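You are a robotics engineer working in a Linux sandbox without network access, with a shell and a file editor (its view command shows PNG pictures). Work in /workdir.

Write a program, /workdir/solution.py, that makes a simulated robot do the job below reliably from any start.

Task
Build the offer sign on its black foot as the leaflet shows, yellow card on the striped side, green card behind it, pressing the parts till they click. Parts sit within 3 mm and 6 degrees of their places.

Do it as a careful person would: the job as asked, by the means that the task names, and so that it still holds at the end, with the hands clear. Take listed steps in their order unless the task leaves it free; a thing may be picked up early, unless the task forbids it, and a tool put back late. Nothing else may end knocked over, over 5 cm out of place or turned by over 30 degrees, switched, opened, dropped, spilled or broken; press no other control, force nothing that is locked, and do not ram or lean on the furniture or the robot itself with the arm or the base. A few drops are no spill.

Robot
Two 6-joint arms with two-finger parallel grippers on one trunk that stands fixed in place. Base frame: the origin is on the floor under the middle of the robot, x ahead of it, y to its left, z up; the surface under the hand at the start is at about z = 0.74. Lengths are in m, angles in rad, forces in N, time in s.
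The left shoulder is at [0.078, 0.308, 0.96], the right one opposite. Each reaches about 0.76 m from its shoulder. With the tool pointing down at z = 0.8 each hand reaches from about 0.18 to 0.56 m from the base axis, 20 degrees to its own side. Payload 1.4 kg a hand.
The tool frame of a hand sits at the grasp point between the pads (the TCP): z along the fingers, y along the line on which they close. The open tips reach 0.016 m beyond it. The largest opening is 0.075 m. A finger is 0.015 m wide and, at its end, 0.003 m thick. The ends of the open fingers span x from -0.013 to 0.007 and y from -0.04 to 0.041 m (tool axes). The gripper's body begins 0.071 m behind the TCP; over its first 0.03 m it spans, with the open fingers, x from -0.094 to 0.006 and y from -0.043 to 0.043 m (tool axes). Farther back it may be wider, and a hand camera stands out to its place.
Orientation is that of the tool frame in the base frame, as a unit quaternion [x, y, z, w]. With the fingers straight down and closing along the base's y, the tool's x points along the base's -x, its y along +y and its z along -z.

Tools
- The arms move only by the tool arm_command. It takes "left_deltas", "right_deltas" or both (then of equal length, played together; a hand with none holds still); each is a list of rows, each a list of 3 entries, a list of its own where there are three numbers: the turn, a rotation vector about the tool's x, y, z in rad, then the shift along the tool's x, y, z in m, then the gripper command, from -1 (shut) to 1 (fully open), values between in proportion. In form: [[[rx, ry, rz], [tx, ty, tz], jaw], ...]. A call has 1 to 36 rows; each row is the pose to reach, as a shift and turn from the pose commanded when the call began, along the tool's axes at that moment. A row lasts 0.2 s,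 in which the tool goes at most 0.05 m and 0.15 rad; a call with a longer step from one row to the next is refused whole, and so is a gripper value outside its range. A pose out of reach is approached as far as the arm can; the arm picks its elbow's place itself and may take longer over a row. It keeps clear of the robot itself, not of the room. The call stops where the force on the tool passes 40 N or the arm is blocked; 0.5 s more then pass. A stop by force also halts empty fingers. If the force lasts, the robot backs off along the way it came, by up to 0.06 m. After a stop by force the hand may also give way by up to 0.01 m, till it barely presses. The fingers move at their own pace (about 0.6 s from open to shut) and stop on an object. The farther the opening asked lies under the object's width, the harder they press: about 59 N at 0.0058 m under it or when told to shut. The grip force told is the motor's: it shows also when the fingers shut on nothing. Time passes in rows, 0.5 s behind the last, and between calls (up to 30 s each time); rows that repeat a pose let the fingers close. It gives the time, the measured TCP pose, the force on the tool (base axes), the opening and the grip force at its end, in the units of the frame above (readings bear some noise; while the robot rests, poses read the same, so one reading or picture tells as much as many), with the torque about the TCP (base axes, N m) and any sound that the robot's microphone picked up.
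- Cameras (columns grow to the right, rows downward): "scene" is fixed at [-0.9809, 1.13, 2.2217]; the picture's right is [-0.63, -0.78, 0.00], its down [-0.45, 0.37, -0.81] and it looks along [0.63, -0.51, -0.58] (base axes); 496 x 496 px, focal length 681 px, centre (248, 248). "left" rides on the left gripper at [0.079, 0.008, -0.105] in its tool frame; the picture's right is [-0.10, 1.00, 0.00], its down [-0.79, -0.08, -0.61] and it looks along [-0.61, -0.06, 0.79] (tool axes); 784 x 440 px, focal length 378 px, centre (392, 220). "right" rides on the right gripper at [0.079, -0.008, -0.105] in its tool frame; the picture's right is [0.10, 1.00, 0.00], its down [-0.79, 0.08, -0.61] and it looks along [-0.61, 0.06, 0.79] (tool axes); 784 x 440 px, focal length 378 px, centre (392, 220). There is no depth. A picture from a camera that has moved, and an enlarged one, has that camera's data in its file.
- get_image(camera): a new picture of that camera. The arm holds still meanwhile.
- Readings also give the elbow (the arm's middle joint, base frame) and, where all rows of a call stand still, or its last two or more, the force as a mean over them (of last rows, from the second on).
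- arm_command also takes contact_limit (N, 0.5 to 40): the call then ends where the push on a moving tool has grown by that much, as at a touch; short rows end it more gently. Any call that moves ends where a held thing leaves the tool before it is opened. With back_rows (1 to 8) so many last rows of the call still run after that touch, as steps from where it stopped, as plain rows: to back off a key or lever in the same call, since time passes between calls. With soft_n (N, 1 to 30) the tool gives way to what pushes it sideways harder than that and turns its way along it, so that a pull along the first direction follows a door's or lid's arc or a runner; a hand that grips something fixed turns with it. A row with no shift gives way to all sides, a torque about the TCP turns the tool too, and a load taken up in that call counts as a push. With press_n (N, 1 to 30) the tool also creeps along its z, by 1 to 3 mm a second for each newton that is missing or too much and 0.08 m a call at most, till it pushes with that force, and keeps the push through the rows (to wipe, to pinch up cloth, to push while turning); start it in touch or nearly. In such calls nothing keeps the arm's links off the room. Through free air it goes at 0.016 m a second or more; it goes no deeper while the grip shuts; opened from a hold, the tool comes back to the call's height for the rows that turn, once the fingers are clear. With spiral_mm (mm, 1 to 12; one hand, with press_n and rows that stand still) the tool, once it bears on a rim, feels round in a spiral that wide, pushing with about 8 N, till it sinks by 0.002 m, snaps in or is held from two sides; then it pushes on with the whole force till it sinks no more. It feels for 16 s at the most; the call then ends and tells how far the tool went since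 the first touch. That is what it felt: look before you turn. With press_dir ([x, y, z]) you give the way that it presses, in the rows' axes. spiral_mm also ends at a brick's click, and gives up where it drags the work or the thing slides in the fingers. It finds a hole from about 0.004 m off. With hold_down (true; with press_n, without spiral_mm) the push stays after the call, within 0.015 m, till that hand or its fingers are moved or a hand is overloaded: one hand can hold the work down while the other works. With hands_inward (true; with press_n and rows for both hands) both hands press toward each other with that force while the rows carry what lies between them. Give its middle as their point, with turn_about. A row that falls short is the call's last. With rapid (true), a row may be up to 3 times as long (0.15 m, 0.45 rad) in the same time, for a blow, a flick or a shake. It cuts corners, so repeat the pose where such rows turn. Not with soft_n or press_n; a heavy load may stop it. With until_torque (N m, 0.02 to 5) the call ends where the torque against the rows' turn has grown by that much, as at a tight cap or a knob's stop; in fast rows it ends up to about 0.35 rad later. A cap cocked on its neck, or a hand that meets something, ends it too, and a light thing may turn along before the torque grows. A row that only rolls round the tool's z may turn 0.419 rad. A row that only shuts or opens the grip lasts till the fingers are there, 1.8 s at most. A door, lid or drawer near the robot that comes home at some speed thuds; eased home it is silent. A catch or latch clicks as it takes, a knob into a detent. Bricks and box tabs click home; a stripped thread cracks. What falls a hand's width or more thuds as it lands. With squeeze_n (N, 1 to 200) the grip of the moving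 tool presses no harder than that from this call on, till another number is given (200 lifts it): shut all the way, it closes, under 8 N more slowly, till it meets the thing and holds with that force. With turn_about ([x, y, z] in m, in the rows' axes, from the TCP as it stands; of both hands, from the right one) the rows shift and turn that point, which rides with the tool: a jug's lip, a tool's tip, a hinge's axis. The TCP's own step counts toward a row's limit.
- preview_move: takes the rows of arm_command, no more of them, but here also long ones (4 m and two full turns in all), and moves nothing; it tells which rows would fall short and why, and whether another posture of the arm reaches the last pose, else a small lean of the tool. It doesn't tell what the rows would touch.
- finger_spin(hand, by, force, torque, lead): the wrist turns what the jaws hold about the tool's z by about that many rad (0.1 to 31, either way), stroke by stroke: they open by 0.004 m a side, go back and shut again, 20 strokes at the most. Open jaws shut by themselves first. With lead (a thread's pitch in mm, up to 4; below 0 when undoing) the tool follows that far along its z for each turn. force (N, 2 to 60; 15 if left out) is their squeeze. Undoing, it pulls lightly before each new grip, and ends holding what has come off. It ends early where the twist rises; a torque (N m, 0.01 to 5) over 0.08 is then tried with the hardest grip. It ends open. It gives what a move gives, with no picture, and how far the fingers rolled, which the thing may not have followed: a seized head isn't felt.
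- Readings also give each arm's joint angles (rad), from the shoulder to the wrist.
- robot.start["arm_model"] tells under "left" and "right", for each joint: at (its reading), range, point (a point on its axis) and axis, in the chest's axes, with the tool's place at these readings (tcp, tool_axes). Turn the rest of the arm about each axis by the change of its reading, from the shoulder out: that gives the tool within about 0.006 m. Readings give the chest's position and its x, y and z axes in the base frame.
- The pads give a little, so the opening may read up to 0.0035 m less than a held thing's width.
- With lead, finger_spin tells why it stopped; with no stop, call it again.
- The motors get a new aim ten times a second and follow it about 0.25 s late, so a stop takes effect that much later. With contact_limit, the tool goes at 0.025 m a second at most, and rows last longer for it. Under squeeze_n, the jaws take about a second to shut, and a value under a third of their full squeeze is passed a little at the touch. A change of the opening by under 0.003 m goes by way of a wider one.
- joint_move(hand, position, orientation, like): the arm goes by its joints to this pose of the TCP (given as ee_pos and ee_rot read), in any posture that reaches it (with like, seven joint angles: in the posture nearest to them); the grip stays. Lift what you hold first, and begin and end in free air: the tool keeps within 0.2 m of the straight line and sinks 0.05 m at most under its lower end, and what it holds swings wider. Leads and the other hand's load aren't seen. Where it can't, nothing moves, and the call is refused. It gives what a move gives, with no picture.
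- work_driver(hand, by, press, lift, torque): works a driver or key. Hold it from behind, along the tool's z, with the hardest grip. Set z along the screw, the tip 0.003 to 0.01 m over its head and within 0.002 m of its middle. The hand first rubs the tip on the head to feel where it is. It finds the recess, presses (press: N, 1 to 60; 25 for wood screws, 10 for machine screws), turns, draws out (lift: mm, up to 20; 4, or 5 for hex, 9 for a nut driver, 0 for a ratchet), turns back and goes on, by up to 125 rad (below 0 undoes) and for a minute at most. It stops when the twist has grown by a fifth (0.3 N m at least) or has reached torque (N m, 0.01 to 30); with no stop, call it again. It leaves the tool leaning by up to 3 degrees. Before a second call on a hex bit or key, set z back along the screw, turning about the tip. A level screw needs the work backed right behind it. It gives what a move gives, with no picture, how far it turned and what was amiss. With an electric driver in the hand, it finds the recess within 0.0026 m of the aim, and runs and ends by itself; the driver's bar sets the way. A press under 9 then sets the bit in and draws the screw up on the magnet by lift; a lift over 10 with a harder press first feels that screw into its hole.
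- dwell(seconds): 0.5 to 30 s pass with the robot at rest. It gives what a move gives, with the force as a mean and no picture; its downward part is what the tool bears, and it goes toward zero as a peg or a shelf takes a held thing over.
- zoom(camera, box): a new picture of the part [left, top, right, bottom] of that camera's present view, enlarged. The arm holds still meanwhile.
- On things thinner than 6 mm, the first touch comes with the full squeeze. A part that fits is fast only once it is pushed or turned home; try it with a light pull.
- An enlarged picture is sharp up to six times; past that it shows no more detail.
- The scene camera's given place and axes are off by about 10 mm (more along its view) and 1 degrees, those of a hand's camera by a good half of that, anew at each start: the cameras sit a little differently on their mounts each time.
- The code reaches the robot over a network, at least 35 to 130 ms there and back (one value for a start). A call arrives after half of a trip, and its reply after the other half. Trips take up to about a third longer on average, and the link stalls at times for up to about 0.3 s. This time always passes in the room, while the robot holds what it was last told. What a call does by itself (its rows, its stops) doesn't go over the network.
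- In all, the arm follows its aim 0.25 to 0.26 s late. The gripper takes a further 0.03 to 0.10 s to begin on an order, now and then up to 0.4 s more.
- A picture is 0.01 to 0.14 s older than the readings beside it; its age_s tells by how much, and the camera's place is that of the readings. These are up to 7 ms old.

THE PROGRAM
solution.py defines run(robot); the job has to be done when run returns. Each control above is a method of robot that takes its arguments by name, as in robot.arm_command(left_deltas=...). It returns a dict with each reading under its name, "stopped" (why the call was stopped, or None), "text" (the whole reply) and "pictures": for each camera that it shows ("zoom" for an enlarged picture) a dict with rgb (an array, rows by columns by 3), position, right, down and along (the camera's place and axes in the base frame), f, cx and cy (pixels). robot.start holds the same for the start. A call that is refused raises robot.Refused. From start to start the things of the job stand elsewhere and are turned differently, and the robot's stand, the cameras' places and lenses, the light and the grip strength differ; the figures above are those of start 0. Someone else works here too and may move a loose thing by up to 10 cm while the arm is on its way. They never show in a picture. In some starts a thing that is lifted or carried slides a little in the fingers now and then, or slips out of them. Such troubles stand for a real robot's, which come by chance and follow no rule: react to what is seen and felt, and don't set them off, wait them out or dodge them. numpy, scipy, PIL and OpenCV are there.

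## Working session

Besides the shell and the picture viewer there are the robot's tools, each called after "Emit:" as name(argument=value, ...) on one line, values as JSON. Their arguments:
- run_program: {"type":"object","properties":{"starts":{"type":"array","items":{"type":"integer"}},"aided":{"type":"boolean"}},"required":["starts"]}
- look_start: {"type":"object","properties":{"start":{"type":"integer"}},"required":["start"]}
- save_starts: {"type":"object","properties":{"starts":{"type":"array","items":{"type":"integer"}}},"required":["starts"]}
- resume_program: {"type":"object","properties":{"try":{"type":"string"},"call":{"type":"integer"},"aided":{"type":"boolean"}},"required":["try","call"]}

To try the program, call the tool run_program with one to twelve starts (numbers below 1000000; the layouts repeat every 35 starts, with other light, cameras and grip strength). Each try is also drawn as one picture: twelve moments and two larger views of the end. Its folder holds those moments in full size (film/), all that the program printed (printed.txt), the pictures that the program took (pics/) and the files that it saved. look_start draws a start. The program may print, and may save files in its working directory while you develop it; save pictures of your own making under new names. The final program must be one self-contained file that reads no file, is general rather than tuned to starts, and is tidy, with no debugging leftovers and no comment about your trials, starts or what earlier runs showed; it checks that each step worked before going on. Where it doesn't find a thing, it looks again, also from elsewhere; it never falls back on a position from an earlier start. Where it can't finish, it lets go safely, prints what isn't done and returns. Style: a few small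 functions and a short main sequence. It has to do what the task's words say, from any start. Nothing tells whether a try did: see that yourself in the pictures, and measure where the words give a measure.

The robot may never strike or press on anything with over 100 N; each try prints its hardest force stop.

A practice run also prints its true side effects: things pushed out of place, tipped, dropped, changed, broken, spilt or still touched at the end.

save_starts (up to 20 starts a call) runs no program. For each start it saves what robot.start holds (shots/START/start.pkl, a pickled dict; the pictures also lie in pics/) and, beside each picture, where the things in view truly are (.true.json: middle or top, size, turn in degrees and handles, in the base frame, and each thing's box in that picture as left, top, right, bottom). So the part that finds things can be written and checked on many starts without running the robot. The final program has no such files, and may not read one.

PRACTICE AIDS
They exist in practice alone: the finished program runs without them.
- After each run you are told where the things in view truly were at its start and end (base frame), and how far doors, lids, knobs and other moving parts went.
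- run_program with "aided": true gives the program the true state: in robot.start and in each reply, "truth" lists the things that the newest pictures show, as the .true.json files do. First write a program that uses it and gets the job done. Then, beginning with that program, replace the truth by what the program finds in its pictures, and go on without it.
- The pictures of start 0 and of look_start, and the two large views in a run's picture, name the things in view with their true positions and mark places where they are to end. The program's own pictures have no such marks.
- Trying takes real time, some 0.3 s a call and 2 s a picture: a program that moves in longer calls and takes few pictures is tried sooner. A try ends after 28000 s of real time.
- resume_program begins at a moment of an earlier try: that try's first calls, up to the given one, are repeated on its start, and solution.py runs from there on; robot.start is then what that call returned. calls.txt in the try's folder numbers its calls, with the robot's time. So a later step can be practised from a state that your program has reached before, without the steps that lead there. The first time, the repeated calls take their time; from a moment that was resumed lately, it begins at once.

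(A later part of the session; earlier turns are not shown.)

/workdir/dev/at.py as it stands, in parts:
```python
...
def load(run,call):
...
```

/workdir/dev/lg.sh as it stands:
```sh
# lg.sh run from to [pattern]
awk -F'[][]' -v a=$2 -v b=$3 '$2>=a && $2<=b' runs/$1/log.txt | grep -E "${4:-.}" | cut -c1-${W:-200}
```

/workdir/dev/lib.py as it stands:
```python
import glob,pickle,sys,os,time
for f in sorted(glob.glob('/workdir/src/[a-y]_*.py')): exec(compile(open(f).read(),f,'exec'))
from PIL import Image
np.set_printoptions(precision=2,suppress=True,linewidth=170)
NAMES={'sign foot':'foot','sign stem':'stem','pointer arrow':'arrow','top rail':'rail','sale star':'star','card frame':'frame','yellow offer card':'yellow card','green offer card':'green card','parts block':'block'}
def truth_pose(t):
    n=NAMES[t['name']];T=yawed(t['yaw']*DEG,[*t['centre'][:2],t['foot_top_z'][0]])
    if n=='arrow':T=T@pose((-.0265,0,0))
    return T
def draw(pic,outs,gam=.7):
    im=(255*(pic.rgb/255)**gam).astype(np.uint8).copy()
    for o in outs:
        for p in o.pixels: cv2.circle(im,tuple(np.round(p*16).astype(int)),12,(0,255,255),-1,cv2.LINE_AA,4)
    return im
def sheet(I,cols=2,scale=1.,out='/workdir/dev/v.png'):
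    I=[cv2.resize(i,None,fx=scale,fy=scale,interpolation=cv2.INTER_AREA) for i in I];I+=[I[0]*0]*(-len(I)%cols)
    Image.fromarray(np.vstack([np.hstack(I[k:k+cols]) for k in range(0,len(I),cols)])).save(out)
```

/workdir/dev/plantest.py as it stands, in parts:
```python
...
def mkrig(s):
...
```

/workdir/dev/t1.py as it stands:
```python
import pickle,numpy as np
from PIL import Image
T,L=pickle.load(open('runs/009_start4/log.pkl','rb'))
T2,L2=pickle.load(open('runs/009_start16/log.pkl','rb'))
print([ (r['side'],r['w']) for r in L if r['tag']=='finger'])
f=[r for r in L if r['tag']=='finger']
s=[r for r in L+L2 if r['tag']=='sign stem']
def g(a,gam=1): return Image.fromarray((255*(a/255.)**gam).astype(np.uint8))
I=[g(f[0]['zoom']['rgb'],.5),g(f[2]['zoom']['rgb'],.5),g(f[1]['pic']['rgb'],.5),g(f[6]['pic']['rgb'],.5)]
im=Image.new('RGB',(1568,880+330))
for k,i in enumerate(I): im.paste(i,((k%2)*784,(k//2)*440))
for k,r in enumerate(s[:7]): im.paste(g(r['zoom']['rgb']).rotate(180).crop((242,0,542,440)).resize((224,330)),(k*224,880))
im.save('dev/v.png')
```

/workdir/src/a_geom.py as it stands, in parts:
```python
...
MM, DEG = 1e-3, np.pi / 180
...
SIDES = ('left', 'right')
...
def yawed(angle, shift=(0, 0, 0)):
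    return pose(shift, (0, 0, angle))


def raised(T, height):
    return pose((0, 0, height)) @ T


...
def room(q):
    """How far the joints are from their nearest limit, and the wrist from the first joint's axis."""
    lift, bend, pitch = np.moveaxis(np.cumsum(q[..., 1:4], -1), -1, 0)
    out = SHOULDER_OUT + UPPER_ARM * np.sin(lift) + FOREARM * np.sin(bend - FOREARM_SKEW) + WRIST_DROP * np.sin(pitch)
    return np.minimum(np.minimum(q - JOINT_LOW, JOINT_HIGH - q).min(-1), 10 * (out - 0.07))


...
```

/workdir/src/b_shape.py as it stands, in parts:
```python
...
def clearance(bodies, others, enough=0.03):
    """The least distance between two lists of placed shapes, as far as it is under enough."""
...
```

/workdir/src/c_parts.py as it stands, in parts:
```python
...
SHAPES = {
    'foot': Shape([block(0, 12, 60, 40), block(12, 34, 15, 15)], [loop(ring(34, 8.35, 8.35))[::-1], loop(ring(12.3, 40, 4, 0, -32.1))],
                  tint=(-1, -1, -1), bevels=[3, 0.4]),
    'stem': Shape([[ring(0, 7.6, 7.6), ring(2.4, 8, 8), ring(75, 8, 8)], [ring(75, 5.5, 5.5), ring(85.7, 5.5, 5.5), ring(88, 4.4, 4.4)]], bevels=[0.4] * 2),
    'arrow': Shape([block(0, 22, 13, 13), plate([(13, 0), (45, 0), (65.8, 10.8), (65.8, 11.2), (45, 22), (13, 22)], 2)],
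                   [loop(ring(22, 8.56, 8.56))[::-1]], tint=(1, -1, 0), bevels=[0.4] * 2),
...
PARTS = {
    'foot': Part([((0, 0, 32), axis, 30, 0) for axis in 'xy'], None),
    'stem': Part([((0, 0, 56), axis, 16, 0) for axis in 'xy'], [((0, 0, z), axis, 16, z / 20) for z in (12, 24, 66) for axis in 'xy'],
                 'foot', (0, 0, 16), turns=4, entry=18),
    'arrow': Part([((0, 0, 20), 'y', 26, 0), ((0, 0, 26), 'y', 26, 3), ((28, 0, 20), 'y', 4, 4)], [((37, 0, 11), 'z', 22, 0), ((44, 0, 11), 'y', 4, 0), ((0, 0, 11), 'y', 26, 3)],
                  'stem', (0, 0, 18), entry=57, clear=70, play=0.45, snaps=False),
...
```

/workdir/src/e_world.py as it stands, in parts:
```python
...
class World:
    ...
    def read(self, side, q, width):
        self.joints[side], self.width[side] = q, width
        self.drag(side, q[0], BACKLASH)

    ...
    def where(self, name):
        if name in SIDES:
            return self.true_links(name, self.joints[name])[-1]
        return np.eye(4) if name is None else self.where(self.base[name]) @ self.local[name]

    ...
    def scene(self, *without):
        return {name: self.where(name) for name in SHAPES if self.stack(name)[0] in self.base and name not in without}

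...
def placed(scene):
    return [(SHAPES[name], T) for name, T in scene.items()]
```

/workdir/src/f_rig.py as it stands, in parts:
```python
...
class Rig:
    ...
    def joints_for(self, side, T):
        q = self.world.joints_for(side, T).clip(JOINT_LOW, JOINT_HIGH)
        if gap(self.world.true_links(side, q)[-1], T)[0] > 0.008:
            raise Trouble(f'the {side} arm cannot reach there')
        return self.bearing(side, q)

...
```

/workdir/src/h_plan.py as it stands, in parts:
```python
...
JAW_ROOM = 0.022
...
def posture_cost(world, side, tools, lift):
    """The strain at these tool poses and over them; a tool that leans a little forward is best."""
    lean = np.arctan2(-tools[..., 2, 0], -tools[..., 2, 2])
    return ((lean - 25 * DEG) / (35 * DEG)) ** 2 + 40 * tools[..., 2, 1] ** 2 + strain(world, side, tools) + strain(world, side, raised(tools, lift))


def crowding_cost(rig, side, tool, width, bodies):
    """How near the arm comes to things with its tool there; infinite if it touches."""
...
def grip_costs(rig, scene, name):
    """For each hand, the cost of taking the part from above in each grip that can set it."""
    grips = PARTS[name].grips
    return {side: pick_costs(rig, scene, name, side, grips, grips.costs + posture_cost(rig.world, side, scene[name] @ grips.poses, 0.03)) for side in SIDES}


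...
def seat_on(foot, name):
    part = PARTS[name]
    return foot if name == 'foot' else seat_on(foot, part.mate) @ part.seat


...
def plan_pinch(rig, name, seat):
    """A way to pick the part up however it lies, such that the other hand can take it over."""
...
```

```bash
cd /workdir && cat > /tmp/t23.py <<'EOF'
import sys
src=open('dev/plantest.py').read().split("if __name__")[0]
exec(src)
log=print
rig=mkrig(23);W=rig.world
sc=W.scene();g=PARTS['arrow'].grips
for side in SIDES:
    tools=sc['arrow']@g.poses
    pc=posture_cost(W,side,tools,0.03)
    q=W.joints_for(side,tools)
    for k in np.argsort(pc)[:6]:
        print(side,k,g.poses[k][:3,3],round(pc[k],1),(q[k]/DEG).round(0),room(q[k]).round(2),crowding_cost(rig,side,tools[k],g.widths[k]+JAW_ROOM,placed(sc)))
    print(np.sort(room(q))[::-1][:5], np.sort(room(W.joints_for(side,raised(tools,.03))))[::-1][:5])
print(plan_pinch(rig,'arrow',seat_on(W.where('foot'),'arrow')).cost)
EOF
python3 /tmp/t23.py; cat /tmp/t1.py; cat dev/at.py; grep -n "def room" -A14 src/a_geom.py
```

```text
left 16 [0.   0.   0.02] 1.6 [-17.  69.  55.  20. -38. -41.] 0.55 inf
left 60 [0.   0.   0.03] 1.6 [-17.  69.  55.  20. -38. -41.] 0.55 inf
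left 15 [0.   0.   0.02] 1.9 [-18.  72.  46.  29. -34. -43.] 0.41 inf
left 59 [0.   0.   0.03] 1.9 [-18.  72.  46.  30. -34. -43.] 0.41 inf
left 17 [0.   0.   0.02] 2.0 [-16.  68.  61.  10. -42. -39.] 0.67 inf
left 61 [0.   0.   0.03] 2.0 [-16.  67.  61.  11. -42. -39.] 0.67 inf
[0.74 0.74 0.71 0.68 0.68] [0.74 0.74 0.71 0.68 0.68]
right 0 [0.   0.   0.02] inf [ 21.  90.  13.  74.  30. -92.] -0.17 1.64481772167171
right 1 [0.   0.   0.02] inf [ 22.  89.  13.  75.  25. -93.] -0.17 0.49825413389830897
right 2 [0.   0.   0.02] inf [ 23.  88.  13.  76.  20. -94.] -0.17 0.5620032511812589
right 3 [0.   0.   0.02] inf [ 24.  88.  13.  77.  15. -96.] -0.17 inf
right 4 [0.   0.   0.02] inf [ 26.  87.  13.  77.  10. -97.] -0.17 inf
right 5 [0.   0.   0.02] inf [ 27.  86.  13.  78.   5. -98.] -0.17 inf
[-0.17 -0.17 -0.17 -0.17 -0.17] [-0.17 -0.17 -0.17 -0.17 -0.17]
inf
import sys,time;sys.path.insert(0,'/workdir/dev')
from at import *
for run,call,name in (('047_start128',50,'arrow'),('048_start163',51,'arrow'),('048_start118',48,'arrow')):
    G,rig=load(run,call);globals().update({k:v for k,v in G.items() if k not in('run','call','name')});w=rig.world;T=w.where(name);print(name,T[:3,3],T[:3,0])
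    print({s:c.min() for s,c in grip_costs(rig,w.scene(),name).items()})
    t=time.time();g=best_grasp(rig,name);print(g.cost,g.side,time.time()-t);t=time.time();plan_shift(rig,name,seat_of(w,name));print(time.time()-t,*LINES,sep='\n')
"""at.py run call: pickles the rig's state at that call to /tmp/rig_<run>_<call>.pkl; load(run, call) gives (module dict, rig) on the current build"""
import sys,os,pickle,subprocess,numpy as np
def load(run,call):
    G={'KEEP':1,'__name__':'x'};exec(compile(open('/workdir/solution.py').read(),'solution.py','exec'),G)
    f=f'/tmp/rig_{run}_{call}.pkl'
    if not os.path.exists(f):subprocess.run(['python3','/workdir/dev/at.py',run,str(call)])
    st=pickle.load(open(f,'rb'));rig=G['Rig'].__new__(G['Rig']);rig.world=G['World']();vars(rig.world).update(st.pop('world'))
    rig.room=[(G['TABLE_TOP'],np.eye(4)),(G['TRUNK'],np.eye(4)),(G['LEAFLET'],st.pop('leaflet'))]
    views=st.pop('views');rig.views=[]
    for p,m,q in views:
        P=G['Picture'].__new__(G['Picture']);vars(P).update(p);rig.views.append((P,m,q))
    rig.tried=[G['Grasp'](*t) for t in st.pop('tried')];h=st.pop('holding');rig.holding=h and G['Grasp'](*h);vars(rig).update(st)
    return G,rig
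if __name__=='__main__':
    run,call=sys.argv[1:3];sys.argv=['x','/workdir/runs/'+run,call]
    exec(open('/workdir/dev/replay.py').read().split("open('/tmp/replay.txt'")[0])
    r=G['RIG']
    pickle.dump(dict(world=vars(r.world),aim=r.aim,jaw=r.jaw,axial=r.axial,catches=r.catches,leaflet=r.room[2][1],last_seen=r.last_seen,tried=[tuple(g) for g in r.tried],holding=r.holding and tuple(r.holding),
      views=[(vars(p),m,q) for p,m,q in r.views]),open(f'/tmp/rig_{run}_{call}.pkl','wb'))
130:def room(q):
131-    """How far the joints are from their nearest limit, and the wrist from the first joint's axis."""
132-    lift, bend, pitch = np.moveaxis(np.cumsum(q[..., 1:4], -1), -1, 0)
133-    out = SHOULDER_OUT + UPPER_ARM * np.sin(lift) + FOREARM * np.sin(bend - FOREARM_SKEW) + WRIST_DROP * np.sin(pitch)
134-    return np.minimum(np.minimum(q - JOINT_LOW, JOINT_HIGH - q).min(-1), 10 * (out - 0.07))
135-
136-
137-def links(side, q):
138-    """The frames of the six links, each at its joint, and the tool's."""
139-    steps = (pose(SHOULDER[side], (0, 0, q[0])), pose((SHOULDER_OUT, 0, 0), (0, q[1], 0)),
140-             pose((0, 0, UPPER_ARM), (0, q[2] - FOREARM_SKEW, 0)), pose((0, 0, FOREARM), (0, q[3] + FOREARM_SKEW - np.pi, 0)),
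141-             pose((0, 0, -WRIST_DROP), (q[4], 0, 0)), yawed(q[5]), DOWN @ pose(WRIST_TO_TCP))
142-    return np.array(list(itertools.accumulate(steps, np.matmul)))
143-
144-
```

```bash
cd /workdir && W=220 sh dev/lg.sh 048_start163 0 400 'NOTE\|TROUBLE\|STEP\|foot\|SET' | head -50
```

```text
(no output)
```

```bash
cd /workdir && cat dev/lg.sh; grep -n "NOTE\|TROUBLE\|STEP\|foot \|SET" runs/048_start163/printed.txt | cut -c1-200 | head -40; cat > /tmp/t23.py <<'EOF'
import sys
src=open('dev/plantest.py').read().split("if __name__")[0]
exec(src)
log=print
rig=mkrig(23);W=rig.world
sc=W.scene();g=PARTS['arrow'].grips
side='left'
tools=sc['arrow']@g.poses
pc=posture_cost(W,side,tools,0.03)
print(rig.room[2][1][:3,3])
for k in np.argsort(pc)[:24]:
    arm=W.arm(side,W.joints_for(side,tools[k]),g.widths[k]+JAW_ROOM)
    print(k,g.poses[k][:3,3],round(pc[k],1),{n:round(clearance(arm,[(SHAPES[n],T)])*1e3,1) for n,T in sc.items() if n in('arrow','block','frame','foot')},[round(clearance(arm,[r])*1e3,1) for r in rig.room])
EOF
python3 /tmp/t23.py
```

```text
# lg.sh run from to [pattern]
awk -F'[][]' -v a=$2 -v b=$3 '$2>=a && $2<=b' runs/$1/log.txt | grep -E "${4:-.}" | cut -c1-${W:-200}
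[0.67 0.   0.  ]
16 [0.   0.   0.02] 1.6 {'foot': 30.0, 'arrow': np.float64(10.1), 'frame': np.float64(-9.2), 'block': np.float64(-19.0)} [np.float64(-3.7), 30.0, np.float64(26.1)]
60 [0.   0.   0.03] 1.6 {'foot': 30.0, 'arrow': np.float64(10.1), 'frame': np.float64(-12.9), 'block': np.float64(-14.9)} [np.float64(2.3), 30.0, np.float64(27.8)]
15 [0.   0.   0.02] 1.9 {'foot': 30.0, 'arrow': np.float64(10.1), 'frame': np.float64(-14.9), 'block': np.float64(-9.6)} [np.float64(4.4), 30.0, np.float64(26.2)]
59 [0.   0.   0.03] 1.9 {'foot': 30.0, 'arrow': np.float64(10.1), 'frame': np.float64(-14.9), 'block': np.float64(-8.1)} [np.float64(10.4), 30.0, np.float64(27.9)]
17 [0.   0.   0.02] 2.0 {'foot': 30.0, 'arrow': np.float64(10.1), 'frame': np.float64(-4.2), 'block': np.float64(-12.9)} [np.float64(-16.6), 30.0, np.float64(25.9)]
61 [0.   0.   0.03] 2.0 {'foot': 30.0, 'arrow': np.float64(10.1), 'frame': np.float64(-4.2), 'block': np.float64(-16.7)} [np.float64(-10.6), 30.0, np.float64(27.6)]
105 [0.03 0.   0.02] 2.1 {'foot': 30.0, 'arrow': np.float64(1.0), 'frame': np.float64(-1.0), 'block': np.float64(-12.3)} [np.float64(-16.6), 30.0, np.float64(27.2)]
106 [0.03 0.   0.02] 2.4 {'foot': 30.0, 'arrow': np.float64(0.2), 'frame': np.float64(-0.2), 'block': np.float64(-20.0)} [np.float64(-29.2), 30.0, np.float64(27.1)]
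62 [0.   0.   0.03] 2.4 {'foot': 30.0, 'arrow': np.float64(10.1), 'frame': np.float64(-4.2), 'block': np.float64(-16.2)} [np.float64(-23.2), 30.0, np.float64(27.5)]
18 [0.   0.   0.02] 2.4 {'foot': 30.0, 'arrow': np.float64(10.1), 'frame': np.float64(-7.0), 'block': np.float64(-18.9)} [np.float64(-29.2), 30.0, np.float64(25.8)]
104 [0.03 0.   0.02] 2.7 {'foot': 30.0, 'arrow': np.float64(1.7), 'frame': np.float64(-7.2), 'block': np.float64(-19.0)} [np.float64(-3.7), 30.0, np.float64(27.4)]
107 [0.03 0.   0.02] 2.8 {'foot': 30.0, 'arrow': np.float64(0.2), 'frame': np.float64(-8.9), 'block': np.float64(-11.1)} [np.float64(-41.5), 30.0, np.float64(27.1)]
63 [0.   0.   0.03] 2.9 {'foot': 30.0, 'arrow': np.float64(10.1), 'frame': np.float64(-14.2), 'block': np.float64(-14.6)} [np.float64(-35.5), 30.0, np.float64(27.5)]
19 [0.   0.   0.02] 2.9 {'foot': 30.0, 'arrow': np.float64(10.1), 'frame': np.float64(-17.8), 'block': np.float64(-10.3)} [np.float64(-41.5), 30.0, np.float64(25.8)]
108 [0.03 0.   0.02] 3.4 {'foot': 30.0, 'arrow': np.float64(0.2), 'frame': np.float64(-15.7), 'block': np.float64(-9.7)} [np.float64(-49.3), 30.0, np.float64(27.0)]
64 [0.   0.   0.03] 3.5 {'foot': 30.0, 'arrow': np.float64(10.1), 'frame': np.float64(-19.9), 'block': np.float64(-10.3)} [np.float64(-47.3), 30.0, np.float64(27.5)]
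20 [0.   0.   0.02] 3.5 {'foot': 30.0, 'arrow': np.float64(10.1), 'frame': np.float64(-19.9), 'block': np.float64(-9.7)} [np.float64(-49.3), 30.0, np.float64(25.8)]
109 [0.03 0.   0.02] 4.0 {'foot': 30.0, 'arrow': np.float64(0.2), 'frame': np.float64(-20.6), 'block': np.float64(-10.2)} [np.float64(-49.6), 30.0, np.float64(27.1)]
65 [0.   0.   0.03] 4.1 {'foot': 30.0, 'arrow': np.float64(10.1), 'frame': np.float64(-19.9), 'block': np.float64(-9.8)} [np.float64(-49.9), 30.0, np.float64(27.5)]
21 [0.   0.   0.02] 4.1 {'foot': 30.0, 'arrow': np.float64(10.1), 'frame': np.float64(-19.9), 'block': np.float64(-10.2)} [np.float64(-49.6), 30.0, np.float64(25.8)]
14 [0.   0.   0.02] 6.8 {'foot': 30.0, 'arrow': np.float64(10.1), 'frame': np.float64(-14.9), 'block': np.float64(-0.9)} [np.float64(3.8), 30.0, np.float64(26.1)]
58 [0.   0.   0.03] 7.3 {'foot': 30.0, 'arrow': np.float64(10.1), 'frame': np.float64(-14.9), 'block': np.float64(3.8)} [np.float64(9.8), 30.0, np.float64(27.8)]
103 [0.03 0.   0.02] 11.1 {'foot': 30.0, 'arrow': np.float64(2.8), 'frame': np.float64(-9.1), 'block': np.float64(-9.5)} [np.float64(4.4), 30.0, np.float64(27.5)]
22 [0.   0.   0.02] inf {'foot': 30.0, 'arrow': np.float64(10.1), 'frame': np.float64(-17.3), 'block': np.float64(-5.6)} [np.float64(4.3), 30.0, np.float64(25.8)]
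```

```bash
cd /workdir && cat > /tmp/t23.py <<'EOF'
import sys
src=open('dev/plantest.py').read().split("if __name__")[0]
exec(src)
log=print
rig=mkrig(23);W=rig.world
for sk in (-30,-25,-20,-15,-10,0,10,15,20,25,30):
    sc=W.scene();sc['arrow']=sc['arrow']@yawed(sk*DEG)
    p=grip_costs(rig,sc,'arrow');print(sk,{s:(round(p[s].min(),1),int(p[s].argmin())) for s in p})
EOF
python3 /tmp/t23.py; grep -E "NOTE|TROUBLE|STEP|foot " runs/048_start163/log.txt | cut -c1-200 | head -30; ls shots | tr '\n' ' '
```

```text
-30 {'left': (np.float64(inf), 0), 'right': (np.float64(inf), 0)}
-25 {'left': (np.float64(inf), 0), 'right': (np.float64(inf), 0)}
-20 {'left': (np.float64(inf), 0), 'right': (np.float64(inf), 0)}
-15 {'left': (np.float64(inf), 0), 'right': (np.float64(inf), 0)}
-10 {'left': (np.float64(inf), 0), 'right': (np.float64(inf), 0)}
0 {'left': (np.float64(inf), 0), 'right': (np.float64(inf), 0)}
10 {'left': (np.float64(inf), 0), 'right': (np.float64(inf), 0)}
15 {'left': (np.float64(inf), 0), 'right': (np.float64(inf), 0)}
20 {'left': (np.float64(inf), 0), 'right': (np.float64(inf), 0)}
25 {'left': (np.float64(inf), 0), 'right': (np.float64(inf), 0)}
30 {'left': (np.float64(inf), 0), 'right': (np.float64(inf), 0)}
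[2]     hue foot 0.73 1.0 0.66
[2]     hue foot 0.66 1.0 0.79
[2]     hue foot 0.73 1.0 0.66
[2]     hue foot 0.5 1.0 0.01
[2]     hue foot 0.51 1.0 0.02
[2]   patch foot 24 [ 0.545 -0.079  0.74 ] (np.float64(0.73), 1.0)
[2]     hue foot 0.52 0.83 0.0
[2]   patch foot 24 [0.517 0.191 0.74 ] None
[3]     hue foot 0.75 1.0 0.66
[3]     hue foot 0.75 1.0 0.66
[3]     hue foot 0.75 1.0 0.65
[3]     hue foot 0.65 1.0 0.8
[3]     hue foot 0.65 1.0 0.8
[3]   close foot 24 (np.float64(0.75), 1.0)
[3]     fit r f1470 foot q0.75 sh1.00 n510 su1 e1.60
[12]     fit r f378 foot q0.73 sh0.91 n122 su1 e1.73
[16]   foot stays 53.4
[16]   foot to [ 0.49  -0.015] 180 42.8 69.1
[16]   foot to [ 0.49  -0.015] 0 43.7 63.8
[16]   foot to [ 0.49  -0.045] 135 44.9 95.1
[16]   foot to [ 0.49  -0.045] -45 44.9 63.7
[16]   foot to [ 0.535 -0.06 ] -150 45.2 57.3
[16]   foot to [ 0.415 -0.24 ] -165 46.7 56.4
[16] STEP stem 1.1 right [0.    0.    0.056] 25
[33]     fit l f692 foot q0.78 sh1.00 n384 su9 e2.00
[33]     fit r f468 foot q0.74 sh0.49 n243 su2 e0.99
[38]     fit l f729 foot q0.78 sh0.98 n395 su1 e2.00
[38]     fit r f469 foot q0.76 sh0.52 n260 su2 e1.00
[41]     fit l f738 foot q0.78 sh0.98 n401 su3 e2.00
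[41]     fit r f469 foot q0.76 sh0.53 n266 su1 e1.01
0 1 10 11 12 13 14 15 16 17 18 19 2 20 21 22 23 24 25 26 27 28 29 3 30 31 32 33 34 4 5 6 7 8 9 
```

```bash
cd /workdir && python3 /tmp/t1.py 2>&1 | head -20; cat > /tmp/t2.py <<'EOF'
import sys,time;sys.path.insert(0,'/workdir/dev')
from at import *
for run,call,name in (('047_start128',50,'arrow'),('048_start163',51,'arrow')):
    G,rig=load(run,call);globals().update({k:v for k,v in G.items() if k not in('run','call','name')});w=rig.world
    for n,T in w.scene().items(): print(n,T[:3,3].round(3),round(np.arctan2(T[1,0],T[0,0])/DEG))
    p=grip_costs(rig,w.scene(),name);print({s:(round(p[s].min(),1),int(p[s].argmin())) for s in p})
EOF
python3 /tmp/t2.py; python3 - <<'EOF'
import json
for c in ('scene','left','right'):
    for t in json.load(open(f'/workdir/shots/23/pics/000_{c}.true.json'))['things']: print(c,{k:v for k,v in t.items() if k!='box'})
EOF
```

```text
arrow [0.614 0.04  0.74 ] [ 0.325 -0.946 -0.002]
{'left': np.float64(3.4855517132902167), 'right': np.float64(inf)}
34.81174699652536 left 5.899644613265991
3.9883711338043213
[0]   pinch left 3 15 2.6 34.8
[0]   pinch left 3 59 4.9 37.1
[0]   pinch left 3 14 5.9 38.1
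[0]   pinch left 2 4 7.0 38.9
[0]   pinch left 3 58 9.1 41.5
[0] NOTE shift 12.1 [ 0.43 -0.18]
arrow [0.61  0.042 0.74 ] [ 0.325 -0.946 -0.001]
{'left': np.float64(2.8862568083685867), 'right': np.float64(inf)}
34.51326458083835 left 7.975311040878296
3.8987159729003906
[0]   pinch left 3 15 2.3 34.5
[0]   pinch left 3 14 3.0 35.5
[0]   pinch left 3 59 4.6 36.9
[0]   pinch left 2 4 5.4 37.4
[0]   pinch left 3 58 6.1 38.7
[0]   pinch left 4 31 9.7 46.6
foot [ 0.578 -0.137  0.74 ] -132
stem [ 0.578 -0.137  0.756] -132
arrow [0.614 0.04  0.74 ] -71
frame [0.548 0.119 0.764] -90
green card [0.438 0.119 0.746] -91
yellow card [0.483 0.119 0.746] -90
rail [ 0.372 -0.119  0.74 ] 49
star [0.343 0.057 0.74 ] 87
block [0.497 0.119 0.74 ] -90
{'left': (np.float64(3.5), 15), 'right': (np.float64(inf), 0)}
foot [ 0.573 -0.136  0.74 ] -132
stem [ 0.573 -0.136  0.756] -132
arrow [0.61  0.042 0.74 ] -71
frame [0.541 0.12  0.764] -90
green card [0.432 0.121 0.746] -90
yellow card [0.477 0.12  0.746] -90
rail [ 0.367 -0.118  0.74 ] 49
star [0.338 0.058 0.74 ] 88
block [0.491 0.12  0.74 ] -90
{'left': (np.float64(2.9), 15), 'right': (np.float64(inf), 0)}
scene {'name': 'sign foot', 'centre': [0.577, -0.133, 0.757], 'size': [0.12, 0.08, 0.034], 'yaw': -132.0, 'tilt': 0, 'foot_top_z': [0.74, 0.774]}
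scene {'name': 'pointer arrow', 'centre': [0.622, 0.019, 0.751], 'size': [0.079, 0.026, 0.022], 'yaw': -71.0, 'tilt': 0, 'foot_top_z': [0.74, 0.762]}
scene {'name': 'green offer card', 'centre': [0.437, 0.122, 0.782], 'size': [0.104, 0.002, 0.073], 'yaw': -90.0, 'tilt': 2, 'foot_top_z': [0.746, 0.819]}
scene {'name': 'yellow offer card', 'centre': [0.482, 0.122, 0.782], 'size': [0.104, 0.002, 0.073], 'yaw': -90.0, 'tilt': 2, 'foot_top_z': [0.746, 0.819]}
scene {'name': 'sign stem', 'centre': [0.465, -0.124, 0.784], 'size': [0.016, 0.016, 0.088], 'yaw': -63.0, 'tilt': 0, 'foot_top_z': [0.74, 0.828]}
scene {'name': 'card frame', 'centre': [0.546, 0.121, 0.817], 'size': [0.119, 0.018, 0.106], 'yaw': -90.0, 'tilt': 0, 'foot_top_z': [0.764, 0.869]}
scene {'name': 'top rail', 'centre': [0.372, -0.116, 0.75], 'size': [0.125, 0.018, 0.021], 'yaw': -131.0, 'tilt': 0, 'foot_top_z': [0.74, 0.761]}
scene {'name': 'sale star', 'centre': [0.342, 0.059, 0.771], 'size': [0.054, 0.016, 0.063], 'yaw': 87.0, 'tilt': 0, 'foot_top_z': [0.74, 0.803]}
scene {'name': 'number two block', 'centre': [0.61, -0.394, 0.756], 'size': [0.026, 0.03, 0.032], 'yaw': -85.0, 'tilt': 0, 'foot_top_z': [0.74, 0.772]}
scene {'name': 'parts block', 'centre': [0.496, 0.122, 0.758], 'size': [0.13, 0.16, 0.037], 'yaw': -90.0, 'tilt': 0, 'foot_top_z': [0.74, 0.777]}
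left {'name': 'sign foot', 'centre': [0.577, -0.133, 0.757], 'size': [0.12, 0.08, 0.034], 'yaw': -132.0, 'tilt': 0, 'foot_top_z': [0.74, 0.774]}
left {'name': 'pointer arrow', 'centre': [0.622, 0.019, 0.751], 'size': [0.079, 0.026, 0.022], 'yaw': -71.0, 'tilt': 0, 'foot_top_z': [0.74, 0.762]}
left {'name': 'green offer card', 'centre': [0.437, 0.122, 0.782], 'size': [0.104, 0.002, 0.073], 'yaw': -90.0, 'tilt': 2, 'foot_top_z': [0.746, 0.819]}
left {'name': 'yellow offer card', 'centre': [0.482, 0.122, 0.782], 'size': [0.104, 0.002, 0.073], 'yaw': -90.0, 'tilt': 2, 'foot_top_z': [0.746, 0.819]}
left {'name': 'sign stem', 'centre': [0.465, -0.124, 0.784], 'size': [0.016, 0.016, 0.088], 'yaw': -63.0, 'tilt': 0, 'foot_top_z': [0.74, 0.828]}
left {'name': 'card frame', 'centre': [0.546, 0.121, 0.817], 'size': [0.119, 0.018, 0.106], 'yaw': -90.0, 'tilt': 0, 'foot_top_z': [0.764, 0.869]}
left {'name': 'top rail', 'centre': [0.372, -0.116, 0.75], 'size': [0.125, 0.018, 0.021], 'yaw': -131.0, 'tilt': 0, 'foot_top_z': [0.74, 0.761]}
left {'name': 'sale star', 'centre': [0.342, 0.059, 0.771], 'size': [0.054, 0.016, 0.063], 'yaw': 87.0, 'tilt': 0, 'foot_top_z': [0.74, 0.803]}
left {'name': 'number two block', 'centre': [0.61, -0.394, 0.756], 'size': [0.026, 0.03, 0.032], 'yaw': -85.0, 'tilt': 0, 'foot_top_z': [0.74, 0.772]}
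left {'name': 'parts block', 'centre': [0.496, 0.122, 0.758], 'size': [0.13, 0.16, 0.037], 'yaw': -90.0, 'tilt': 0, 'foot_top_z': [0.74, 0.777]}
right {'name': 'sign foot', 'centre': [0.577, -0.133, 0.757], 'size': [0.12, 0.08, 0.034], 'yaw': -132.0, 'tilt': 0, 'foot_top_z': [0.74, 0.774]}
right {'name': 'pointer arrow', 'centre': [0.622, 0.019, 0.751], 'size': [0.079, 0.026, 0.022], 'yaw': -71.0, 'tilt': 0, 'foot_top_z': [0.74, 0.762]}
right {'name': 'green offer card', 'centre': [0.437, 0.122, 0.782], 'size': [0.104, 0.002, 0.073], 'yaw': -90.0, 'tilt': 2, 'foot_top_z': [0.746, 0.819]}
right {'name': 'yellow offer card', 'centre': [0.482, 0.122, 0.782], 'size': [0.104, 0.002, 0.073], 'yaw': -90.0, 'tilt': 2, 'foot_top_z': [0.746, 0.819]}
right {'name': 'sign stem', 'centre': [0.465, -0.124, 0.784], 'size': [0.016, 0.016, 0.088], 'yaw': -63.0, 'tilt': 0, 'foot_top_z': [0.74, 0.828]}
right {'name': 'card frame', 'centre': [0.546, 0.121, 0.817], 'size': [0.119, 0.018, 0.106], 'yaw': -90.0, 'tilt': 0, 'foot_top_z': [0.764, 0.869]}
right {'name': 'top rail', 'centre': [0.372, -0.116, 0.75], 'size': [0.125, 0.018, 0.021], 'yaw': -131.0, 'tilt': 0, 'foot_top_z': [0.74, 0.761]}
right {'name': 'sale star', 'centre': [0.342, 0.059, 0.771], 'size': [0.054, 0.016, 0.063], 'yaw': 87.0, 'tilt': 0, 'foot_top_z': [0.74, 0.803]}
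right {'name': 'number two block', 'centre': [0.61, -0.394, 0.756], 'size': [0.026, 0.03, 0.032], 'yaw': -85.0, 'tilt': 0, 'foot_top_z': [0.74, 0.772]}
right {'name': 'parts block', 'centre': [0.496, 0.122, 0.758], 'size': [0.13, 0.16, 0.037], 'yaw': -90.0, 'tilt': 0, 'foot_top_z': [0.74, 0.777]}
```

View /workdir/shots/23/pics/000_scene.png

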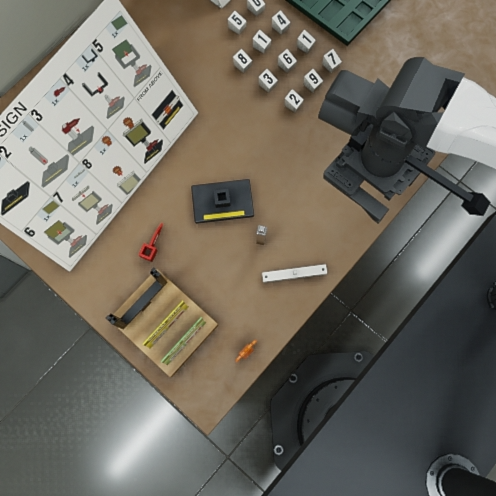

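```bash
cd /workdir && cat dev/lib.py | head -40; cat > /tmp/t2.py <<'EOF'
import sys,time;sys.path.insert(0,'/workdir/dev')
from at import *
for run,call,name in (('047_start128',50,'arrow'),):
    G,rig=load(run,call);globals().update({k:v for k,v in G.items() if k not in('run','call','name')});W=rig.world
    sc=W.scene();g=PARTS['arrow'].grips;side='left'
    tools=sc['arrow']@g.poses
    for k in (14,15,16,58,59):
      q=W.joints_for(side,tools[k]);arm=W.arm(side,q,g.widths[k]+JAW_ROOM)
      print(k,(q/DEG).round(),tools[k][:3].round(2).tolist(),{n:[round(clearance([a],[(SHAPES[n],T)])*1e3) for a in arm] for n,T in sc.items() if n in('block','frame')},[round(clearance(arm,[r])*1e3,1) for r in rig.room])
EOF
python3 /tmp/t2.py; cat > /tmp/t23.py <<'EOF'
import sys
src=open('dev/plantest.py').read().split("if __name__")[0]
exec(src)
log=print
rig=mkrig(23);W=rig.world
sc=W.scene();g=PARTS['arrow'].grips;side='left'
tools=sc['arrow']@g.poses
for k in (14,15,16,58,59):
      q=W.joints_for(side,tools[k]);arm=W.arm(side,q,g.widths[k]+JAW_ROOM)
      print(k,(q/DEG).round(),tools[k][:3].round(2).tolist(),{n:[round(clearance([a],[(SHAPES[n],T)])*1e3) for a in arm] for n,T in sc.items() if n in('block','frame')},[round(clearance(arm,[r])*1e3,1) for r in rig.room])
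EOF
python3 /tmp/t23.py
```

```text
import glob,pickle,sys,os,time
for f in sorted(glob.glob('/workdir/src/[a-y]_*.py')): exec(compile(open(f).read(),f,'exec'))
from PIL import Image
np.set_printoptions(precision=2,suppress=True,linewidth=170)
NAMES={'sign foot':'foot','sign stem':'stem','pointer arrow':'arrow','top rail':'rail','sale star':'star','card frame':'frame','yellow offer card':'yellow card','green offer card':'green card','parts block':'block'}
def truth_pose(t):
    n=NAMES[t['name']];T=yawed(t['yaw']*DEG,[*t['centre'][:2],t['foot_top_z'][0]])
    if n=='arrow':T=T@pose((-.0265,0,0))
    return T
def draw(pic,outs,gam=.7):
    im=(255*(pic.rgb/255)**gam).astype(np.uint8).copy()
    for o in outs:
        for p in o.pixels: cv2.circle(im,tuple(np.round(p*16).astype(int)),12,(0,255,255),-1,cv2.LINE_AA,4)
    return im
def sheet(I,cols=2,scale=1.,out='/workdir/dev/v.png'):
    I=[cv2.resize(i,None,fx=scale,fy=scale,interpolation=cv2.INTER_AREA) for i in I];I+=[I[0]*0]*(-len(I)%cols)
    Image.fromarray(np.vstack([np.hstack(I[k:k+cols]) for k in range(0,len(I),cols)])).save(out)
14 [-20.  80.  30.  43. -30. -44.] [[-0.25, 0.95, 0.21, 0.61], [0.73, 0.32, -0.61, 0.04], [-0.64, 0.0, -0.77, 0.76]] {'frame': [30, 30, 30, 30, 30, 30], 'block': [30, 30, 30, 30, 30, 30]} [np.float64(3.7), 30.0, 30.0]
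15 [-19.  74.  44.  31. -34. -43.] [[-0.23, 0.95, 0.23, 0.61], [0.67, 0.32, -0.67, 0.04], [-0.71, 0.0, -0.71, 0.76]] {'frame': [30, 30, 30, 30, 30, 30], 'block': [30, 30, 30, 30, 30, 30]} [np.float64(4.2), 30.0, 30.0]
16 [-18.  71.  53.  21. -37. -41.] [[-0.21, 0.95, 0.25, 0.61], [0.61, 0.32, -0.72, 0.04], [-0.77, 0.0, -0.64, 0.76]] {'frame': [30, 30, 30, 30, 30, 30], 'block': [30, 30, 30, 30, 30, 30]} [np.float64(-3.6), 30.0, 30.0]
58 [-20.  79.  29.  44. -30. -44.] [[-0.25, 0.95, 0.21, 0.61], [0.73, 0.32, -0.61, 0.04], [-0.64, 0.0, -0.77, 0.77]] {'frame': [30, 30, 30, 30, 30, 30], 'block': [30, 30, 30, 30, 30, 30]} [np.float64(9.7), 30.0, 30.0]
59 [-19.  73.  44.  32. -34. -43.] [[-0.23, 0.95, 0.23, 0.61], [0.67, 0.32, -0.67, 0.04], [-0.71, 0.0, -0.71, 0.77]] {'frame': [30, 30, 30, 30, 30, 30], 'block': [30, 30, 30, 30, 30, 30]} [np.float64(10.2), 30.0, 30.0]
14 [-20.  77.  34.  40. -30. -44.] [[-0.25, 0.95, 0.21, 0.61], [0.72, 0.33, -0.61, 0.04], [-0.64, 0.0, -0.77, 0.76]] {'frame': [-2, 30, 0, -15, 30, 30], 'block': [7, 30, 28, -1, 30, 30]} [np.float64(3.8), 30.0, np.float64(26.1)]
15 [-18.  72.  46.  29. -34. -43.] [[-0.23, 0.95, 0.23, 0.61], [0.67, 0.33, -0.67, 0.04], [-0.71, 0.0, -0.71, 0.76]] {'frame': [-4, 30, 0, -15, 30, 30], 'block': [7, 30, 25, -10, 30, 30]} [np.float64(4.4), 30.0, np.float64(26.2)]
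16 [-17.  69.  55.  20. -38. -41.] [[-0.21, 0.95, 0.25, 0.61], [0.61, 0.33, -0.72, 0.04], [-0.77, 0.0, -0.64, 0.76]] {'frame': [-4, 30, 0, -9, 30, 23], 'block': [7, 30, 22, -19, 30, 30]} [np.float64(-3.7), 30.0, np.float64(26.1)]
58 [-20.  76.  34.  41. -30. -44.] [[-0.25, 0.95, 0.21, 0.61], [0.72, 0.33, -0.61, 0.04], [-0.64, 0.0, -0.77, 0.77]] {'frame': [-2, 30, 0, -15, 30, 30], 'block': [9, 30, 30, 4, 30, 30]} [np.float64(9.8), 30.0, np.float64(27.8)]
59 [-18.  71.  46.  30. -34. -43.] [[-0.23, 0.95, 0.23, 0.61], [0.67, 0.33, -0.67, 0.04], [-0.71, 0.0, -0.71, 0.77]] {'frame': [-4, 30, 0, -15, 30, 30], 'block': [9, 30, 29, -8, 30, 30]} [np.float64(10.4), 30.0, np.float64(27.9)]
```

```bash
cd /workdir && cat src/b_shape.py; cat dev/tail.py
```

```text
# ---------------------------------------------------------------- solid models

def ring(z, half_x, half_y, x=0.0, y=0.0):
    return [(x - half_x, y - half_y, z), (x + half_x, y - half_y, z), (x + half_x, y + half_y, z), (x - half_x, y + half_y, z)]


def circle(z, radius, x=0.0, count=12):
    return [(x + radius * np.cos(a), radius * np.sin(a), z) for a in np.arange(count) * 2 * np.pi / count]


def block(z0, z1, *outline):
    return [ring(z0, *outline), ring(z1, *outline)]


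def loop(points):
    return points + points[:1]


def plate(outline, half):
    """An upright flat piece with this (x, z) outline."""
    return [[(x, y, z) for x, z in outline] for y in (-half, half)]


class Shape:
    """Convex solids, each a stack of rings in mm, with points along their edges and along flat marks.

    tint: the colours in which it outdoes its surroundings; bevels: each solid's edge radius;
    smooth: solids that show only their rims; inner: solids that are seen against the shape itself.
    """

    def __init__(self, solids, marks=(), tint=(0, 0, 0), bevels=(), smooth=(), inner=(), light=(0, 0, 1), step=0.5, trusted=None):
        solids = [np.array(s, float) * MM for s in solids]
        self.tint, self.light, self.step = np.array(tint, float), np.array(light, float), step * MM
        planes, edges = [], []
        for k, rings in enumerate(solids):
            faces, lines = self.faces_and_edges(rings)
            planes.append(faces)
            edges += [line + (bevels[k] * MM if k < len(bevels) else 0.0, k in smooth, k in inner, False) for line in lines]
        for mark in marks:
            mark = np.array(mark, float) * MM
            normal = unit(np.cross(mark[1] - mark[0], mark[2] - mark[1]) * 1e6)
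            edges += [(a, b, normal, normal, 0.0, False, False, True) for a, b in zip(mark, mark[1:])]
        self.planes = np.vstack(planes)
        self.starts = np.cumsum([0] + [len(p) for p in planes[:-1]])
        self.corners = np.vstack([s.reshape(-1, 3) for s in solids])
        self.centre = (self.corners.min(0) + self.corners.max(0)) / 2
        self.core = solids[0].mean((0, 1))
        self.radius = norm(self.corners - self.centre).max()
        self.sample(edges, trusted)

    @staticmethod
    def faces_and_edges(rings):
        middle, count = rings.mean((0, 1)), rings.shape[1]

        def face(corners):
            centre = corners.mean(0)
            normal = unit(np.cross(corners - centre, np.roll(corners, -1, 0) - centre).sum(0) * 1e6)
            normal = normal * np.sign(normal @ (centre - middle))
            return np.r_[normal, normal @ centre]
        walls = [[face(np.array([a[i - 1], a[i], b[i], b[i - 1]])) for i in range(count)] for a, b in zip(rings, rings[1:])]
        layers = [[face(rings[0])] * count] + walls + [[face(rings[-1])] * count]
        lines = [(r[i - 1], r[i], layers[k][i][:3], layers[k + 1][i][:3]) for k, r in enumerate(rings) for i in range(count)]
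        lines += [(rings[k, i - 1], rings[k + 1, i - 1], wall[i - 1][:3], wall[i][:3]) for k, wall in enumerate(walls) for i in range(count)]
        box = np.c_[np.r_[np.eye(3), -np.eye(3)], np.r_[rings.max((0, 1)), -rings.min((0, 1))]]
        return np.unique(np.vstack([layers[0][0], layers[-1][0], *sum(walls, []), box]).round(8) + 0.0, axis=0), lines

    def sample(self, edges, trusted):
        """Points along the edges that show, for fitting, and sparser dots along all of them, for clearance."""
        a, b, *traits = (np.array(column) for column in zip(*edges))
        counts = np.maximum(1, (norm(b - a) / self.step).astype(int))
        edge = np.repeat(np.arange(len(edges)), counts)
        points = a[edge] + (b - a)[edge] * np.concatenate([(np.arange(n) + 0.5) / n for n in counts])[:, None]
        along, n1, n2, bevel, smooth, inner, mark = (v[edge] for v in [unit(b - a)] + traits)
        keep = self.distance(points) > -0.05 * MM
        for own, other in ((n1, n2), (n2, n1)):
            beyond = points + 0.4 * MM * unit(other - own * np.sum(own * other, 1, keepdims=True))
            keep &= mark | (self.distance(beyond - 0.1 * MM * own) >= 0) | (self.distance(beyond + 0.1 * MM * own) <= 0)
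        self.dots = np.vstack([np.unique(self.corners, axis=0), points[keep & ~mark][::12]])
        if trusted:
            keep &= trusted(points / MM, along)
        self.points, self.along, self.n1, self.n2, self.bevel, self.smooth, self.inner, self.mark = (
            v[keep] for v in (points, along, n1, n2, bevel, smooth, inner, mark))

    def distance(self, points):
        """About how far the points lie outside the shape."""
        outside = self.planes[:, :3] @ points.T - self.planes[:, 3:]
        return np.maximum.reduceat(outside, self.starts).min(0)

    def hides(self, points, eye, grow):
        """Whether the shape, grown by a margin, lies between each point and the eye."""
        near = points @ self.planes[:, :3].T - self.planes[:, 3] - grow
        far = self.planes[:, :3] @ eye - self.planes[:, 3] - grow
        with np.errstate(divide='ignore', invalid='ignore'):
            cross = near / (near - far)
        enter = np.where(near > 0, np.where(far > 0, 2.0, cross), 0.0)
        leave = np.where((near <= 0) & (far > 0), cross, 1.0)
        return (np.maximum.reduceat(enter, self.starts, axis=1) < np.minimum.reduceat(leave, self.starts, axis=1)).any(1)


def clearance(bodies, others, enough=0.03):
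    """The least distance between two lists of placed shapes, as far as it is under enough."""
    centres = np.array([apply(T, shape.centre) for shape, T in bodies])
    radii = np.array([shape.radius for shape, _ in bodies])
    for other, place in others:
        back = inv(place)
        for k in np.flatnonzero(other.distance(apply(back, centres)) - radii < enough):
            shape, T = bodies[k][0], back @ bodies[k][1]
            enough = min(enough, other.distance(apply(T, shape.dots)).min(), shape.distance(apply(inv(T), other.dots)).min())
    return enough


def hidden(points, eye, bodies, grow):
    """Whether one of the placed shapes lies between each point and the eye."""
    covered = np.zeros(len(points), bool)
    sight = points - eye
    for shape, T in bodies:
        centre = apply(T, shape.centre) - eye
        nearest = sight * np.clip(sight @ centre / np.sum(sight * sight, 1), 0, 1)[:, None]
        close = ~covered & (norm(nearest - centre) < shape.radius + 2 * grow)
        if close.any():
            back = inv(T)
            covered[close] = shape.hides(apply(back, points[close] - (2 * grow + 0.5 * MM) * unit(sight[close])), apply(back, eye), grow)
    return covered




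# ---- development only
import pickle, time, traceback
np.set_printoptions(precision=3, suppress=True, linewidth=200)
CALLS, LINES, LAST, SHOWN = [], [], {}, []
def log(*a):
    LINES.append(f'[{len(CALLS)}] ' + ' '.join(str(x) for x in a))
def show(rig, picture, name, fit):
    log('    fit', picture.side[0], f'f{picture.f:.0f}', name, fit and f'q{fit.quality:.2f} sh{fit.share:.2f} n{fit.outline.count} su{fit.surprise:.0f} e{rig.world.joints[picture.side][2]:.2f}')
    if 'KEEP' in globals() and fit: SHOWN.append((len(CALLS), picture, name, fit.outline.pixels, fit.quality))
class Tap:
    def __init__(s, robot):
        s.r, s.start, s.Refused = robot, robot.start, robot.Refused
    def __getattr__(s, name):
        def call(**k):
            r = getattr(s.r, name)(**k)
            LAST.update(r)
            CALLS.append((name, k, {a: ({c: {x: y for x, y in p.items() if x != 'rgb'} for c, p in b.items()} if a == 'pictures' else b) for a, b in r.items()}))
            extra = [l for l in r['text'].split('\n') if not l.startswith(('time_s', 'left_', 'right_', 'chest', 'left joints', 'right joints'))]
            if name == 'arm_command' and (extra or r['stopped']): log('TEXT', r['stopped'], extra)
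            return r
        return call
real_run = run
def run(robot):
    t0 = time.process_time()
    try:
        real_run(Tap(robot))
    except Exception:
        log(traceback.format_exc()); print('CRASH', traceback.format_exc()[-300:])
    log('cpu', round(time.process_time() - t0))
    if 'KEEP' not in globals():
        open('log.txt', 'w').write('\n'.join(LINES) + '\n')
        pickle.dump((robot.start, CALLS), open('calls.pkl', 'wb'))
```

```bash
cd /workdir && cat >> /tmp/t2.py <<'EOF'
    print(sc['frame'],sc['block'],arm[0][1],arm[3][1],sep='\n')
    print(W.error['left'],W.swing,W.joints)
EOF
python3 /tmp/t2.py | tail -22;  cat >> /tmp/t23.py <<'EOF'
print(sc['frame'],sc['block'],arm[0][1],arm[3][1],sep='\n')
EOF
python3 /tmp/t23.py | tail -16
```

```text
14 [-20.  80.  30.  43. -30. -44.] [[-0.25, 0.95, 0.21, 0.61], [0.73, 0.32, -0.61, 0.04], [-0.64, 0.0, -0.77, 0.76]] {'frame': [30, 30, 30, 30, 30, 30], 'block': [30, 30, 30, 30, 30, 30]} [np.float64(3.7), 30.0, 30.0]
15 [-19.  74.  44.  31. -34. -43.] [[-0.23, 0.95, 0.23, 0.61], [0.67, 0.32, -0.67, 0.04], [-0.71, 0.0, -0.71, 0.76]] {'frame': [30, 30, 30, 30, 30, 30], 'block': [30, 30, 30, 30, 30, 30]} [np.float64(4.2), 30.0, 30.0]
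16 [-18.  71.  53.  21. -37. -41.] [[-0.21, 0.95, 0.25, 0.61], [0.61, 0.32, -0.72, 0.04], [-0.77, 0.0, -0.64, 0.76]] {'frame': [30, 30, 30, 30, 30, 30], 'block': [30, 30, 30, 30, 30, 30]} [np.float64(-3.6), 30.0, 30.0]
58 [-20.  79.  29.  44. -30. -44.] [[-0.25, 0.95, 0.21, 0.61], [0.73, 0.32, -0.61, 0.04], [-0.64, 0.0, -0.77, 0.77]] {'frame': [30, 30, 30, 30, 30, 30], 'block': [30, 30, 30, 30, 30, 30]} [np.float64(9.7), 30.0, 30.0]
59 [-19.  73.  44.  32. -34. -43.] [[-0.23, 0.95, 0.23, 0.61], [0.67, 0.32, -0.67, 0.04], [-0.71, 0.0, -0.71, 0.77]] {'frame': [30, 30, 30, 30, 30, 30], 'block': [30, 30, 30, 30, 30, 30]} [np.float64(10.2), 30.0, 30.0]
[[-0.002  1.     0.003  0.548]
 [-1.    -0.002 -0.004  0.119]
 [-0.004 -0.003  1.     0.764]
 [ 0.     0.     0.     1.   ]]
[[-0.006  1.     0.     0.497]
 [-1.    -0.006 -0.001  0.119]
 [-0.001 -0.     1.     0.74 ]
 [ 0.     0.     0.     1.   ]]
[[-0.708 -0.007  0.706  0.48 ]
 [-0.005  1.     0.006  0.72 ]
 [-0.706  0.001 -0.708  0.766]
 [ 0.     0.     0.     1.   ]]
[[-0.708 -0.007  0.706  0.48 ]
 [-0.005  1.     0.006  0.744]
 [-0.706  0.001 -0.708  0.766]
 [ 0.     0.     0.     1.   ]]
[ 0.002  0.    -0.002 -0.006 -0.01   0.006 -0.    -0.    -0.    -0.    -0.    -0.     0.     0.     0.     0.009  0.008 -0.    -0.002 -0.001  0.   ] {'left': np.float64(0.626297817548929), 'right': np.float64(0.2759462159903629)} {'left': array([-0.623,  0.358,  1.799,  0.25 , -0.13 , -0.179]), 'right': array([0.278, 0.941, 0.965, 0.839, 0.251, 0.505])}
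[[ 0.    1.    0.    0.55]
 [-1.    0.    0.    0.12]
 [ 0.    0.    1.    0.76]
 [ 0.    0.    0.    1.  ]]
[[ 0.    1.    0.    0.5 ]
 [-1.    0.    0.    0.12]
 [ 0.    0.    1.    0.74]
 [ 0.    0.    0.    1.  ]]
[[-0.23  0.95  0.23  0.59]
 [ 0.67  0.32 -0.67  0.04]
 [-0.71 -0.   -0.71  0.77]
 [ 0.    0.    0.    1.  ]]
[[-0.23  0.95  0.23  0.61]
 [ 0.67  0.32 -0.67  0.04]
 [-0.71 -0.   -0.71  0.77]
 [ 0.    0.    0.    1.  ]]
```

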